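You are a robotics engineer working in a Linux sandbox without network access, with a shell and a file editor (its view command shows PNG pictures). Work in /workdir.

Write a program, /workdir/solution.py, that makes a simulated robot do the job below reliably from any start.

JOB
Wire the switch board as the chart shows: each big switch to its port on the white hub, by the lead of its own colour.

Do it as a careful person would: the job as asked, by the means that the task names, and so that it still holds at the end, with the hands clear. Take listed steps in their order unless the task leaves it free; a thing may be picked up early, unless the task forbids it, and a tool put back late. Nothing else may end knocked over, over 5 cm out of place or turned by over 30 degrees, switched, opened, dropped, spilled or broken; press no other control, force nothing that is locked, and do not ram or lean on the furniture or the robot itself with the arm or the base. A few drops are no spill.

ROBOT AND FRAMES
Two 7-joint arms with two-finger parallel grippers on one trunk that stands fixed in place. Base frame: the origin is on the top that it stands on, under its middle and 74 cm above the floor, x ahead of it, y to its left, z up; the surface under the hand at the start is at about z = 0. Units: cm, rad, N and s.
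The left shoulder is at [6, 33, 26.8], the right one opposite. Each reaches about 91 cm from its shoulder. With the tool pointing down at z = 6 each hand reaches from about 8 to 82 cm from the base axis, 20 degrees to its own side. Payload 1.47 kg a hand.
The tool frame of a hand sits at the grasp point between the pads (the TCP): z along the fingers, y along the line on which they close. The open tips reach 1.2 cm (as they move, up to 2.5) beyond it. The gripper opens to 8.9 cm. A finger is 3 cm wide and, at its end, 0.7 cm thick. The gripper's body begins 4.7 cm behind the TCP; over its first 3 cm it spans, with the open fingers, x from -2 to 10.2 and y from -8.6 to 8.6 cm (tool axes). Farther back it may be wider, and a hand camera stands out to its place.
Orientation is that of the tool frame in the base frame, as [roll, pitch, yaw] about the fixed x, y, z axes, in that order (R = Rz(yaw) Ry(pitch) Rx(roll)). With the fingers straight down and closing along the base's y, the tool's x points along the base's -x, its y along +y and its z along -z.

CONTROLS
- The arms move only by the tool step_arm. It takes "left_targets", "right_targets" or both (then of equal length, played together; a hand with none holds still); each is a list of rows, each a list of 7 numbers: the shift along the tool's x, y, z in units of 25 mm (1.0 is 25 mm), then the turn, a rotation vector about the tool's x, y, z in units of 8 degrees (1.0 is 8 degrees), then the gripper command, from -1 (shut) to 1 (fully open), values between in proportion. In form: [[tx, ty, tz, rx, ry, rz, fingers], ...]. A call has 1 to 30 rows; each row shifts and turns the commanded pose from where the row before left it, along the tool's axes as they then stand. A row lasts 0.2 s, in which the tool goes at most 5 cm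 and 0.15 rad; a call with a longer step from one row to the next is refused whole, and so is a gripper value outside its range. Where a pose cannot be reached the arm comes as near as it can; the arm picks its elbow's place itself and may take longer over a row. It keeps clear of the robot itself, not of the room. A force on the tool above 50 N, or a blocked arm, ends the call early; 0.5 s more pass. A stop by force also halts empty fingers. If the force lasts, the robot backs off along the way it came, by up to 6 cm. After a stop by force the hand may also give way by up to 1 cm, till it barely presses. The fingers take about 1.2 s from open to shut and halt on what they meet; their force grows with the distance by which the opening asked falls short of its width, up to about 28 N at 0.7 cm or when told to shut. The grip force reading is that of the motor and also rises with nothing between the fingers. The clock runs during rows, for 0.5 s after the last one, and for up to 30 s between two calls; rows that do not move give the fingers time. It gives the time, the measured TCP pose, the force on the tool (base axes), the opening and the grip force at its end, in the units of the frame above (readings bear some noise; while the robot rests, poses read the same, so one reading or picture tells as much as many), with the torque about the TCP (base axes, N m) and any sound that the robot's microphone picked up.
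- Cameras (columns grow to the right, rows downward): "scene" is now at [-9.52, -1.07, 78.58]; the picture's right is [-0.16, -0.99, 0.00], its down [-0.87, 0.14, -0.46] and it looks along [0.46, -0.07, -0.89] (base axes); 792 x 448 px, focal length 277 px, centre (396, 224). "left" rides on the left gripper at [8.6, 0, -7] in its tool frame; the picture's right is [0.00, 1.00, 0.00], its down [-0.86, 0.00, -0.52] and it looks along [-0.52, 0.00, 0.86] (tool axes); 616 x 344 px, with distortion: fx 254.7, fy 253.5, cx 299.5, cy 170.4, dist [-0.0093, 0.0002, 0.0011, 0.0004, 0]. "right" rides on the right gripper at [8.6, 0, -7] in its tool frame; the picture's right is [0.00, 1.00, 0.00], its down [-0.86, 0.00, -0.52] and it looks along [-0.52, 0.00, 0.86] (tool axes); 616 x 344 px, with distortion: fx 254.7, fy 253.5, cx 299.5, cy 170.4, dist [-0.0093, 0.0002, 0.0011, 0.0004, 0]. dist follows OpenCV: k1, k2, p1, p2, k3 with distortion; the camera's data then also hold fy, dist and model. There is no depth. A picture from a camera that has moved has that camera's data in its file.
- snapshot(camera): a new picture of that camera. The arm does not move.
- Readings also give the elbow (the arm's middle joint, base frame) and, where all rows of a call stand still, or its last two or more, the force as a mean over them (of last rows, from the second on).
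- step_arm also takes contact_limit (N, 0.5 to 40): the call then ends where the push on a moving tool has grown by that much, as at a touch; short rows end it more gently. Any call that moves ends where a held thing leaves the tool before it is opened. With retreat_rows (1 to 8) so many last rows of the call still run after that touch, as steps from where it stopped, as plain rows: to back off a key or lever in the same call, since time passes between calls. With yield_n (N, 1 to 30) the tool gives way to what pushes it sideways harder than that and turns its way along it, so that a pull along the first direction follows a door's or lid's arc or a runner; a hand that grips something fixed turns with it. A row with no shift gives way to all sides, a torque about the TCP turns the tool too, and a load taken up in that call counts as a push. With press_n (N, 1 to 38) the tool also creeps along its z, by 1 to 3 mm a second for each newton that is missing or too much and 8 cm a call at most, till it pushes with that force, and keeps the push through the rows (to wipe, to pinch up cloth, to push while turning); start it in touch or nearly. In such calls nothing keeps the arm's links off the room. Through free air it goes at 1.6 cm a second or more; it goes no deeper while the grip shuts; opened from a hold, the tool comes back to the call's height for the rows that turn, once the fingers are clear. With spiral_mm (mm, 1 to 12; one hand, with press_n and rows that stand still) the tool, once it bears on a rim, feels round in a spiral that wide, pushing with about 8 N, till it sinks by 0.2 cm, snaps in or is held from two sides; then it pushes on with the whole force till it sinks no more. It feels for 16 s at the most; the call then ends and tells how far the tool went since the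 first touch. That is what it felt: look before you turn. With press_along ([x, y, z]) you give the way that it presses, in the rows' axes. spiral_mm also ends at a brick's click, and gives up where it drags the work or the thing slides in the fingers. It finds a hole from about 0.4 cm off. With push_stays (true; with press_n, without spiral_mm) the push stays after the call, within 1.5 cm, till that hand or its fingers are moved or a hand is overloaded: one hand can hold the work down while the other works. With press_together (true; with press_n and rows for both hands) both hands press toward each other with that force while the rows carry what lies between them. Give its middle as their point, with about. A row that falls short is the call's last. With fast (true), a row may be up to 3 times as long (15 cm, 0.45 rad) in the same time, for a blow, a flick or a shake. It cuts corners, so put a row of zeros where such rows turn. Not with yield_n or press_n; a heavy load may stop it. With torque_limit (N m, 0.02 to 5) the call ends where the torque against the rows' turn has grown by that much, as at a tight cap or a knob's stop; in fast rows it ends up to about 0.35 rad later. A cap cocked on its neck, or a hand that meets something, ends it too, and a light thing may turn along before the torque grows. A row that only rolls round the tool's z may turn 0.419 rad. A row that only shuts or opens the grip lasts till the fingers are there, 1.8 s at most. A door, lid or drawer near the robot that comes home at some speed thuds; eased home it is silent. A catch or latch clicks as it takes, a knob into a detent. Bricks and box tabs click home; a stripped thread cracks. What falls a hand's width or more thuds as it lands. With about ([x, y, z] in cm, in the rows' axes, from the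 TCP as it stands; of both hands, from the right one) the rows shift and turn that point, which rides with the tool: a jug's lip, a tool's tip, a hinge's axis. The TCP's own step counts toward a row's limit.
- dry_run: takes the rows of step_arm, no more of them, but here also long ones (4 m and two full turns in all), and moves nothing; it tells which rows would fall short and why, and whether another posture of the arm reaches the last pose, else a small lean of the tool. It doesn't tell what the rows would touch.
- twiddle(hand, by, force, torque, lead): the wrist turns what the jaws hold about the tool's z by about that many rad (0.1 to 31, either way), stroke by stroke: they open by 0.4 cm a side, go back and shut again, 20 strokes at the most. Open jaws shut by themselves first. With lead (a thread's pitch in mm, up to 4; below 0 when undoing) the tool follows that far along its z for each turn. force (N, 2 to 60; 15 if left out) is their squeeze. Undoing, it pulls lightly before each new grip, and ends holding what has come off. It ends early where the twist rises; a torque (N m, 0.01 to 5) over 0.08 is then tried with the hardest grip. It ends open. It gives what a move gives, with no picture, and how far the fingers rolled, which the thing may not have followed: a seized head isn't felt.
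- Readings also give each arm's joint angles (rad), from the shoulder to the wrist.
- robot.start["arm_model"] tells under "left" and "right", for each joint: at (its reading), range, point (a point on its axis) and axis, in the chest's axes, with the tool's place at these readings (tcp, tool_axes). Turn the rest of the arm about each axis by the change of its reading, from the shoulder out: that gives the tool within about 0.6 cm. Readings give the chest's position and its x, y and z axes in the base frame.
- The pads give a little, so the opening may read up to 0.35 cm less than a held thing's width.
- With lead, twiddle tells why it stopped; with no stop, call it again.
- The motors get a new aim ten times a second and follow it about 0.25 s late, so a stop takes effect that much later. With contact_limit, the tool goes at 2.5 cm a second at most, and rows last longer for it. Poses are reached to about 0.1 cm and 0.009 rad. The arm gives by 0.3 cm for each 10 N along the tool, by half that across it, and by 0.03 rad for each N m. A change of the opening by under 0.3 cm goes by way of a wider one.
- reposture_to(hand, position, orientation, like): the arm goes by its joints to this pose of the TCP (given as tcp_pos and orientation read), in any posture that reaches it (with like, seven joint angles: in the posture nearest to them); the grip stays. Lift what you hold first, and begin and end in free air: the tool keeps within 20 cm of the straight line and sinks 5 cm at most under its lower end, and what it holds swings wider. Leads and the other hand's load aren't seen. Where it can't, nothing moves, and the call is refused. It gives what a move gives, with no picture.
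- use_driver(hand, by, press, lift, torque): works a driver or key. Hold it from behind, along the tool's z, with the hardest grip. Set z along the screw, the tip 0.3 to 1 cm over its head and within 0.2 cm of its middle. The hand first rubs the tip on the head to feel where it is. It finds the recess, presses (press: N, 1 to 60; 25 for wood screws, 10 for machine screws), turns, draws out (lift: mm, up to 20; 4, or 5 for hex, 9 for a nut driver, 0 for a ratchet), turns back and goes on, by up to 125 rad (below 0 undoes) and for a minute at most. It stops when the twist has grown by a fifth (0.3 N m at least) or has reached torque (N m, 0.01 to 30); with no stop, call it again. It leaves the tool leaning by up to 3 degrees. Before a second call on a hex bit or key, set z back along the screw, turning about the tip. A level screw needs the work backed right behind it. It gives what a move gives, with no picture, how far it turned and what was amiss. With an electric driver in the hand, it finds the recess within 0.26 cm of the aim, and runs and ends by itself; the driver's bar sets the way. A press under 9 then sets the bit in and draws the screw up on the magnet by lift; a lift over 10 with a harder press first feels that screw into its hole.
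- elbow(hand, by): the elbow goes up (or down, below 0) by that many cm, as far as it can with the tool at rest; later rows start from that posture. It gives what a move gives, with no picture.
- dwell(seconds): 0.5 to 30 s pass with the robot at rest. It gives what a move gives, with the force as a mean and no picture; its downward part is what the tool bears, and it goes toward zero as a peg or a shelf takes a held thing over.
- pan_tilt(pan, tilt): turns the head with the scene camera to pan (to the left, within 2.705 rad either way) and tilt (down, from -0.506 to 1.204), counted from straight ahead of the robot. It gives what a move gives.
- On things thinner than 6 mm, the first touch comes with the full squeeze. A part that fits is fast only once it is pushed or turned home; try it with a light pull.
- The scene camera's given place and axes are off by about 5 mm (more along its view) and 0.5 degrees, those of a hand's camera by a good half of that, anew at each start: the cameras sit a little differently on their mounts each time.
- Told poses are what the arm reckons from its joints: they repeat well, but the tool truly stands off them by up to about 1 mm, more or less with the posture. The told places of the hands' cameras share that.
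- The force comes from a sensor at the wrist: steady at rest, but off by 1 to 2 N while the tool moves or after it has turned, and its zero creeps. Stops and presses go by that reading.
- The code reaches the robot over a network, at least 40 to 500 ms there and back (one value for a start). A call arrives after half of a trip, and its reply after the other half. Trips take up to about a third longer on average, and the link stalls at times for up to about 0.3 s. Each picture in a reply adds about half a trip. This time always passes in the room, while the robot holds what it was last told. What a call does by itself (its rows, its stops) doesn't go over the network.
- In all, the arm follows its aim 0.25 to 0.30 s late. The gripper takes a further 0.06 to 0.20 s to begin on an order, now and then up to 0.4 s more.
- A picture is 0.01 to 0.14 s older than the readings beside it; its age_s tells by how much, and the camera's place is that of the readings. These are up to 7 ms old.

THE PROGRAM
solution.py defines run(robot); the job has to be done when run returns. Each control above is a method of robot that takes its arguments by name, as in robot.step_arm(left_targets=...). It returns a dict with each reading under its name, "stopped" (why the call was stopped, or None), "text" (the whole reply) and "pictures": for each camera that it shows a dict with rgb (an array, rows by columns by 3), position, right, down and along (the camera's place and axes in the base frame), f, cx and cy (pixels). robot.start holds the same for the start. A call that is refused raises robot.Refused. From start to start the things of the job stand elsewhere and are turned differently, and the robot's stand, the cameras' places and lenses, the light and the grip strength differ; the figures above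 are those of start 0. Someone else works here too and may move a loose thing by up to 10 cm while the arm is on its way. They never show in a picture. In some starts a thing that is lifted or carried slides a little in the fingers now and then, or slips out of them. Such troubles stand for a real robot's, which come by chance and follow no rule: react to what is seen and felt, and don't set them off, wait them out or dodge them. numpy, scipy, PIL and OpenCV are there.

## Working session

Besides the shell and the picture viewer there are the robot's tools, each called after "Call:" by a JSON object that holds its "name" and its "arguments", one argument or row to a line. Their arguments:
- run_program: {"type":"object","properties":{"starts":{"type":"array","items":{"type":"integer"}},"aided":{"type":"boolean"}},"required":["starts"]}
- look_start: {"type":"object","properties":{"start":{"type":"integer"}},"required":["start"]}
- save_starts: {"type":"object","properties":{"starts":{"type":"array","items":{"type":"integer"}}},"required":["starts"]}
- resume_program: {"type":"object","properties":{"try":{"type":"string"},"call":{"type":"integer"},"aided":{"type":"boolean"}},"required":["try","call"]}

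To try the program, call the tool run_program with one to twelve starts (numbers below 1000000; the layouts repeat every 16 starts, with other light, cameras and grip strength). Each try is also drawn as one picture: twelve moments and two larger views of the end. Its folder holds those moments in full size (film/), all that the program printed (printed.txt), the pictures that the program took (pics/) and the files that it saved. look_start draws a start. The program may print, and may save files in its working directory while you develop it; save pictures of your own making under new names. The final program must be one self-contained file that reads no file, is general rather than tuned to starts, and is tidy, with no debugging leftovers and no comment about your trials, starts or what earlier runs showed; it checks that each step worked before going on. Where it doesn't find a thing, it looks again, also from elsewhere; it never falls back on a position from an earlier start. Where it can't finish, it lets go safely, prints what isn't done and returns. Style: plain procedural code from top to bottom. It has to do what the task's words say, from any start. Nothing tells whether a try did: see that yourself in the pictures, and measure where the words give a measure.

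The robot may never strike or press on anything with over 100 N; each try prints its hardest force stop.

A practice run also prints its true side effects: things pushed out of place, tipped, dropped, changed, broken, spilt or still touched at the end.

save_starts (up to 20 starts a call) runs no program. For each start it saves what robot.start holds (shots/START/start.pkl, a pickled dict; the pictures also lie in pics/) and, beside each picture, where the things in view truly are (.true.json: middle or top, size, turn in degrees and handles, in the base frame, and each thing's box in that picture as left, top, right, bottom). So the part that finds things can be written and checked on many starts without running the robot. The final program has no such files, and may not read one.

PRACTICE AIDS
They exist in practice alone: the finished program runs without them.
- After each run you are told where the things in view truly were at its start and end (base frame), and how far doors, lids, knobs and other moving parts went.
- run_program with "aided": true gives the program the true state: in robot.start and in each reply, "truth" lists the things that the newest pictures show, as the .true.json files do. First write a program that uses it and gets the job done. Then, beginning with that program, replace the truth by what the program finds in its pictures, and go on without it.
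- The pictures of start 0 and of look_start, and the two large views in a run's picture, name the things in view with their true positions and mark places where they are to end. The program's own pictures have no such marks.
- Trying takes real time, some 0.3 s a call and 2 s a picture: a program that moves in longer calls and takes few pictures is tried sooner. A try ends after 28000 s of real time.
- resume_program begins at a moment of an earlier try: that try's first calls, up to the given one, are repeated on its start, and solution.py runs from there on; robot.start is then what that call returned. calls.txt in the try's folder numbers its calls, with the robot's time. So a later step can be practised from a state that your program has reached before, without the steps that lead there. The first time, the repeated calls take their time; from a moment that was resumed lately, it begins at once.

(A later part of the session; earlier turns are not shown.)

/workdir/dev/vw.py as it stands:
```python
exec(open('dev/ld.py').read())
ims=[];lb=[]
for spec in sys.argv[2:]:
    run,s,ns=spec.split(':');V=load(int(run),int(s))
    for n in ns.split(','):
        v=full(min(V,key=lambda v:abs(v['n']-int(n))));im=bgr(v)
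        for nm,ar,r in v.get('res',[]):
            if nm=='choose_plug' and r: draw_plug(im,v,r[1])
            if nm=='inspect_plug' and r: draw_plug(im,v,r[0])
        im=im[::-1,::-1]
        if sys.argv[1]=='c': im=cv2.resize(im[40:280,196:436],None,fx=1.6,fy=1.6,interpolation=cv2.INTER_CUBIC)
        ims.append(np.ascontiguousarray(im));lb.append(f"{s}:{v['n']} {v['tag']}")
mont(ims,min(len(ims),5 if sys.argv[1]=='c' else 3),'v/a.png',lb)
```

View /workdir/v/a.png

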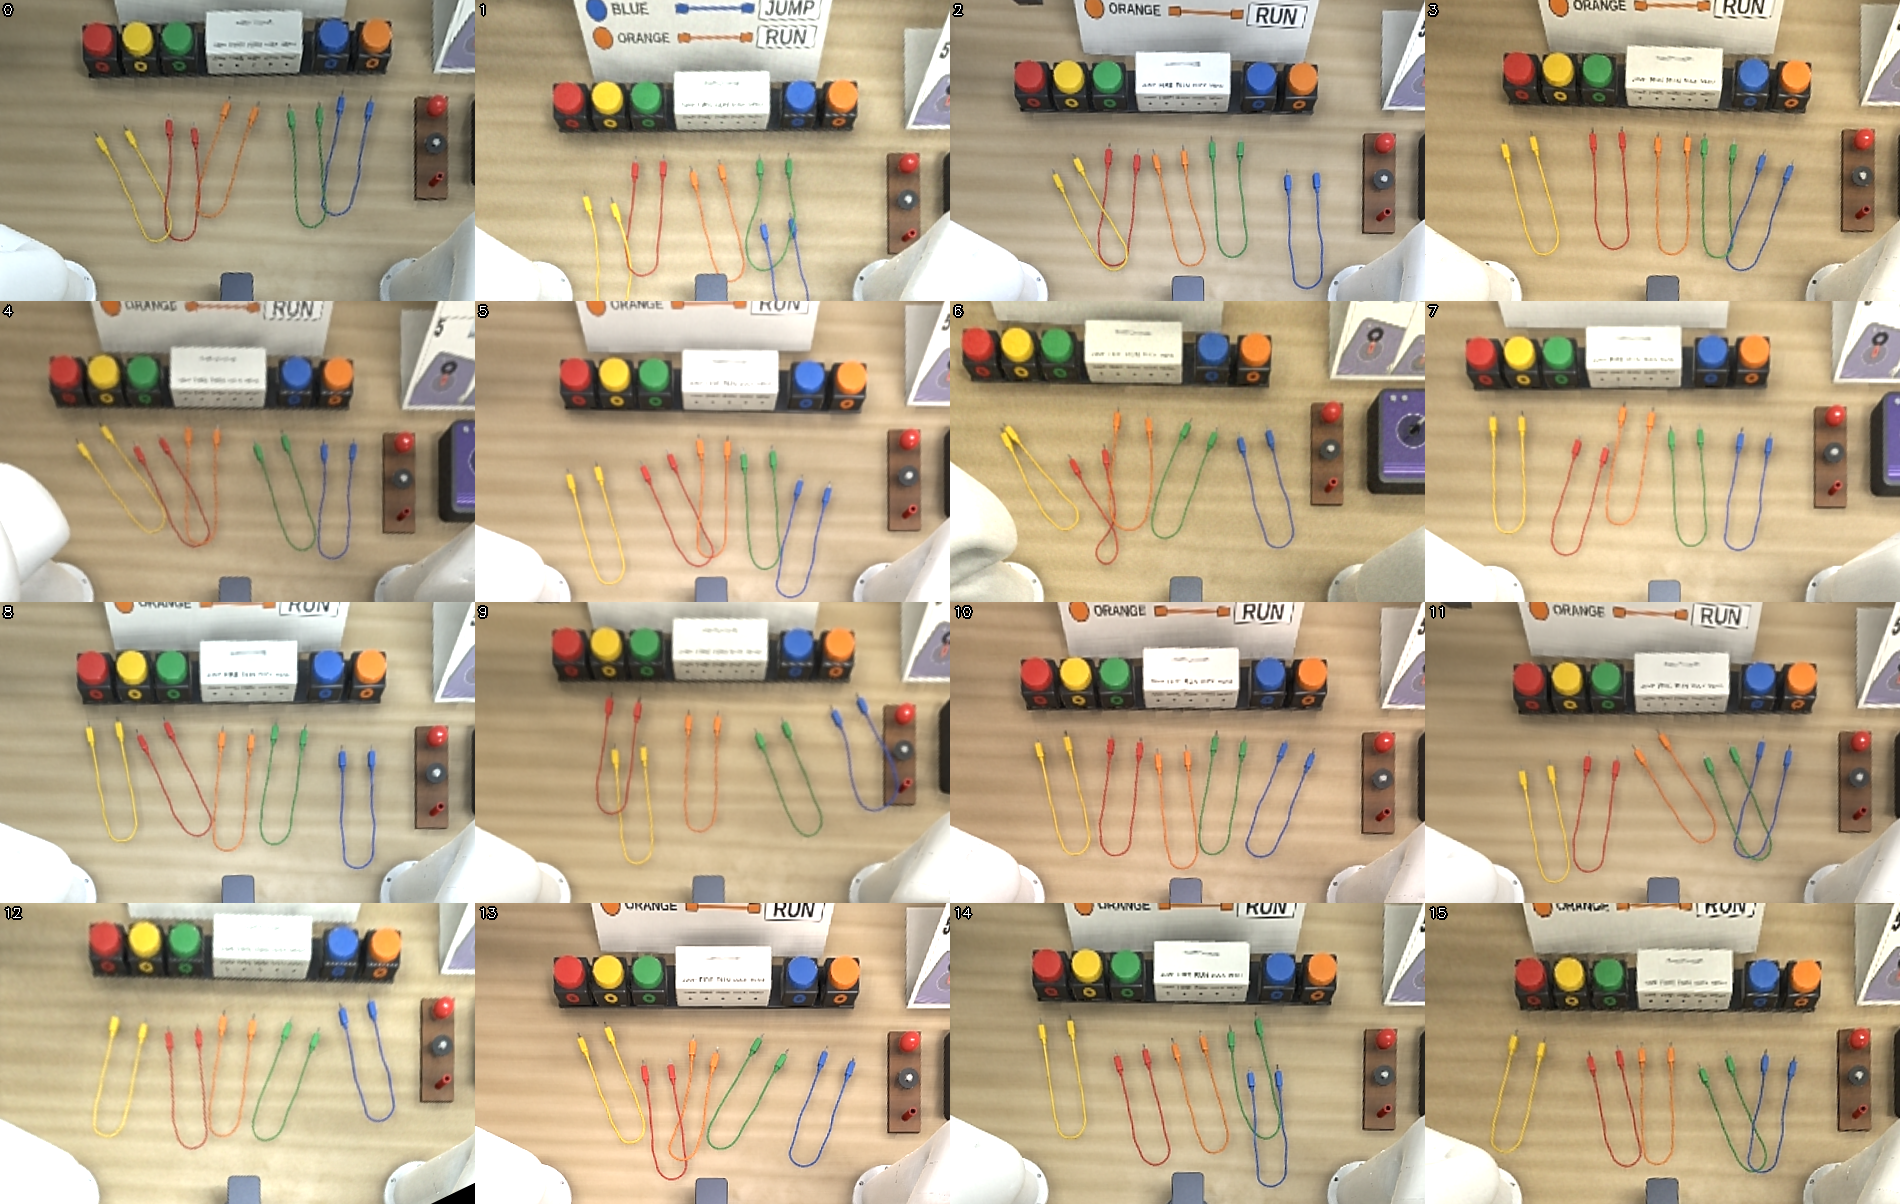

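```bash
cd /workdir && grep -n "look" runs/006_start0/log.txt | head -24 | tr '\n' ';' ; sed -n 20,75p runs/006_start0/log.txt | cut -c1-190; python3 dev/vw.py f 6:0:11,13,15,17,22,24,44,46,48
```

```text
4: look 3 measure_board;6: look 5 measure_board;8: look 7 measure_board;14: look 9 read_wiring;17:look 11 run;23:  look 13 inspect_plug;25:  look 15 inspect_plug;27:  look 17 inspect_plug;36: look 21 plug_in;42:  look 23 insert;59:look 33 run;65:  look 35 inspect_plug;67:  look 37 inspect_plug;69:  look 39 inspect_plug;79: look 44 plug_in;85:  look 46 insert;101:look 54 run;107:  look 56 inspect_plug;109:  look 58 inspect_plug;111:  look 60 inspect_plug;123: look 67 plug_in;129:  look 69 insert;145:look 77 run;151:  look 79 inspect_plug;> plug_in  <view 11> orange [39.3  -3.19  0.6  -0.37  0.    0.  ] orange
 > inspect_plug  orange [39.3  -3.19  0.6  -0.37  0.    0.  ]
  #12 t 25.10 [39.33 -8.5   9.52] R[-0.37  0.   -0.  ] F [-0.4  1.5  0. ] gap 2.33 j7 -2.20 {}
  look 13 inspect_plug
  #14 t 28.50 [46.79 -0.87  9.53] R[-0.38 -0.   -0.  ] F [-0.4  1.4 -0.1] gap 2.33 j7 -2.40 {}
  look 15 inspect_plug
  #16 t 31.20 [40.14 -3.54  9.42] R[-0.36  0.    0.  ] F [-0.4  1.6  0.1] gap 2.33 j7 -2.28 {}
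  look 17 inspect_plug
 < inspect_plug ([39.35 -3.16  0.6  -0.38  0.    0.  ], []) [ 0.1  -0.02  0.    0.5   0.  ]
 > plan_grip  [39.35 -3.16  0.6  -0.38  0.    0.  ] []
 < plan_grip (([38.89 -2.98  2.64], R[-0.38  0.    0.  ]), True) 
 > take  ([38.89 -2.98  2.64], R[-0.38  0.    0.  ])
  #18 t 33.60 [38.94 -3.01  9.53] R[-0.37 -0.    0.  ] F [-1.   1.7 -0.1] gap 2.33 j7 -2.21 {}
  #19 t 37.40 [38.82 -2.99  2.62] R[-0.38  0.01 -0.  ] F [ 0.3 -0.1  0. ] gap 2.33 j7 -2.40 {contact_limit:5}
  #20 t 39.30 [38.82 -3.01  2.63] R[-0.38  0.   -0.  ] F [ 0.4 -0.3  0.3] gap 1.20 j7 -2.40 {}
 < take 1.20 
 look 21 plug_in
 > held_plug  <view 21> orange ([-0.56  0.    2.03], [-1.  0. -0.])
  held -0.12 1.00 1.20 [39.33 -3.21  0.6  -0.38  0.   -0.  ] [-0.79  0.3   0.55  0.    0.25  0.  ] [0.06 0.02 0.   0.48 0.  ]
 < held_plug True 
 > insert  orange ([-0.56  0.    2.03], [-1.  0. -0.])
  #22 t 54.40 [ 42.4  -24.83   5.3 ] R[0.01 0.   0.  ] F [ 0.5 -1.1 -0.5] gap 1.20 j7 -3.03 {contact_limit:6}
  look 23 insert
  > held_plug  <view 23> orange ([-0.56  0.    2.03], [-1.  0. -0.])
   held -0.04 0.83 1.20 [ 42.96 -24.82   3.27   0.01   0.     0.  ] [-1.19 -0.01  0.94  0.    0.12  0.  ] [ 0.11 -0.02 -0.03  0.38  0.  ]
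  < held_plug True 
  #24 t 56.60 [ 43.27 -24.82   5.38] R[ 0.02  0.   -0.01] F [-0.3 -0.2 -0.5] gap 1.20 j7 -3.06 {contact_limit:6}
  #25 t 57.80 [ 43.26 -24.82   5.37] R[ 0.02  0.   -0.01] F [-0.3 -0.1 -0.3] gap 1.20 j7 -3.06 {}
  > push_home  [ 47.2  -24.81   3.3 ] [-3.31  0.    2.02]
   #26 t 60.00 [ 43.88 -24.75   5.27] R[ 0.02  0.   -0.01] F [-1.2  2.   0.6] gap 1.20 j7 -3.05 {contact_limit:8} stopped in row 7 (right hand): the force on the tool changed by as much as w
   #27 t 63.50 [ 44.82 -24.65   5.43] R[0.02 0.04 0.01] F [-1.   0.4  0.2] gap 1.20 j7 -3.07 {press_n:9, spiral_mm:5, press_along:(-1.00, -0.01, -0.00)} the right tool went since the first t
   #28 t 66.40 [ 45.22 -24.63   5.44] R[0.02 0.05 0.01] F [-1.4 -0.2  0.5] gap 1.20 j7 -3.06 {contact_limit:16} heard: snap stopped in row 8 (right hand): the force on the tool changed by as
  < push_home True 
  #29 t 67.60 [ 45.2  -24.63   5.41] R[0.02 0.04 0.01] F [-0.4  0.1 -0.2] gap 1.20 j7 -3.06 {}
  #30 t 69.20 [ 45.21 -24.63   5.41] R[0.02 0.04 0.01] F [-0.1  0.1  0.3] gap 2.27 j7 -3.06 {}
  #31 t 71.50 [ 45.23 -24.56   9.43] R[0.02 0.04 0.01] F [ 0.   0.2 -0.1] gap 2.27 j7 -2.98 {}
 < insert True 
< plug_in True 
#32 t 74.60 [29.91 -0.53 25.1 ] R[0.01 0.   0.  ] F [0.2 0.2 0.2] gap 2.27 j7 -2.21 {}
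look 33 run
> choose_plug  <view 33>
< choose_plug (orange, [40.77  2.48  0.6   0.22  0.    0.  ], 2) 
> plug_in  <view 33> orange [40.77  2.48  0.6   0.22  0.    0.  ] 2
 > inspect_plug  orange [40.77  2.48  0.6   0.22  0.    0.  ]
  #34 t 80.30 [43.87 -1.97  9.56] R[ 0.22  0.   -0.  ] F [ 0.9 -0.5  0.5] gap 2.27 j7 -2.71 {}
  look 35 inspect_plug
  #36 t 83.00 [45.51  8.63  9.5 ] R[ 0.22 -0.   -0.  ] F [ 0.5 -1.   0.2] gap 2.27 j7 -2.59 {}
  look 37 inspect_plug
  #38 t 85.50 [41.71  2.69  9.52] R[0.22 0.   0.01] F [ 0.8 -0.2  0.4] gap 2.27 j7 -2.62 {}
  look 39 inspect_plug
 < inspect_plug ([40.87  2.54  0.6   0.21  0.    0.  ], []) [-0.   -0.11  0.    0.16  0.  ]
 > plan_grip  [40.87  2.54  0.6   0.21  0.    0.  ] []
 < plan_grip (([40.39  2.44  2.64], R[0.21 0.   0.  ]), True) 
 > take  ([40.39  2.44  2.64], R[0.21 0.   0.  ])
  #40 t 87.90 [40.42  2.45  9.45] R[ 0.21 -0.    0.  ] F [ 0.3 -0.7 -0.2] gap 2.27 j7 -2.57 {}
  #41 t 91.70 [40.38  2.42  2.57] R[ 0.21 -0.   -0.  ] F [-0.3  0.1  0. ] gap 2.27 j7 -2.61 {contact_limit:5}
```

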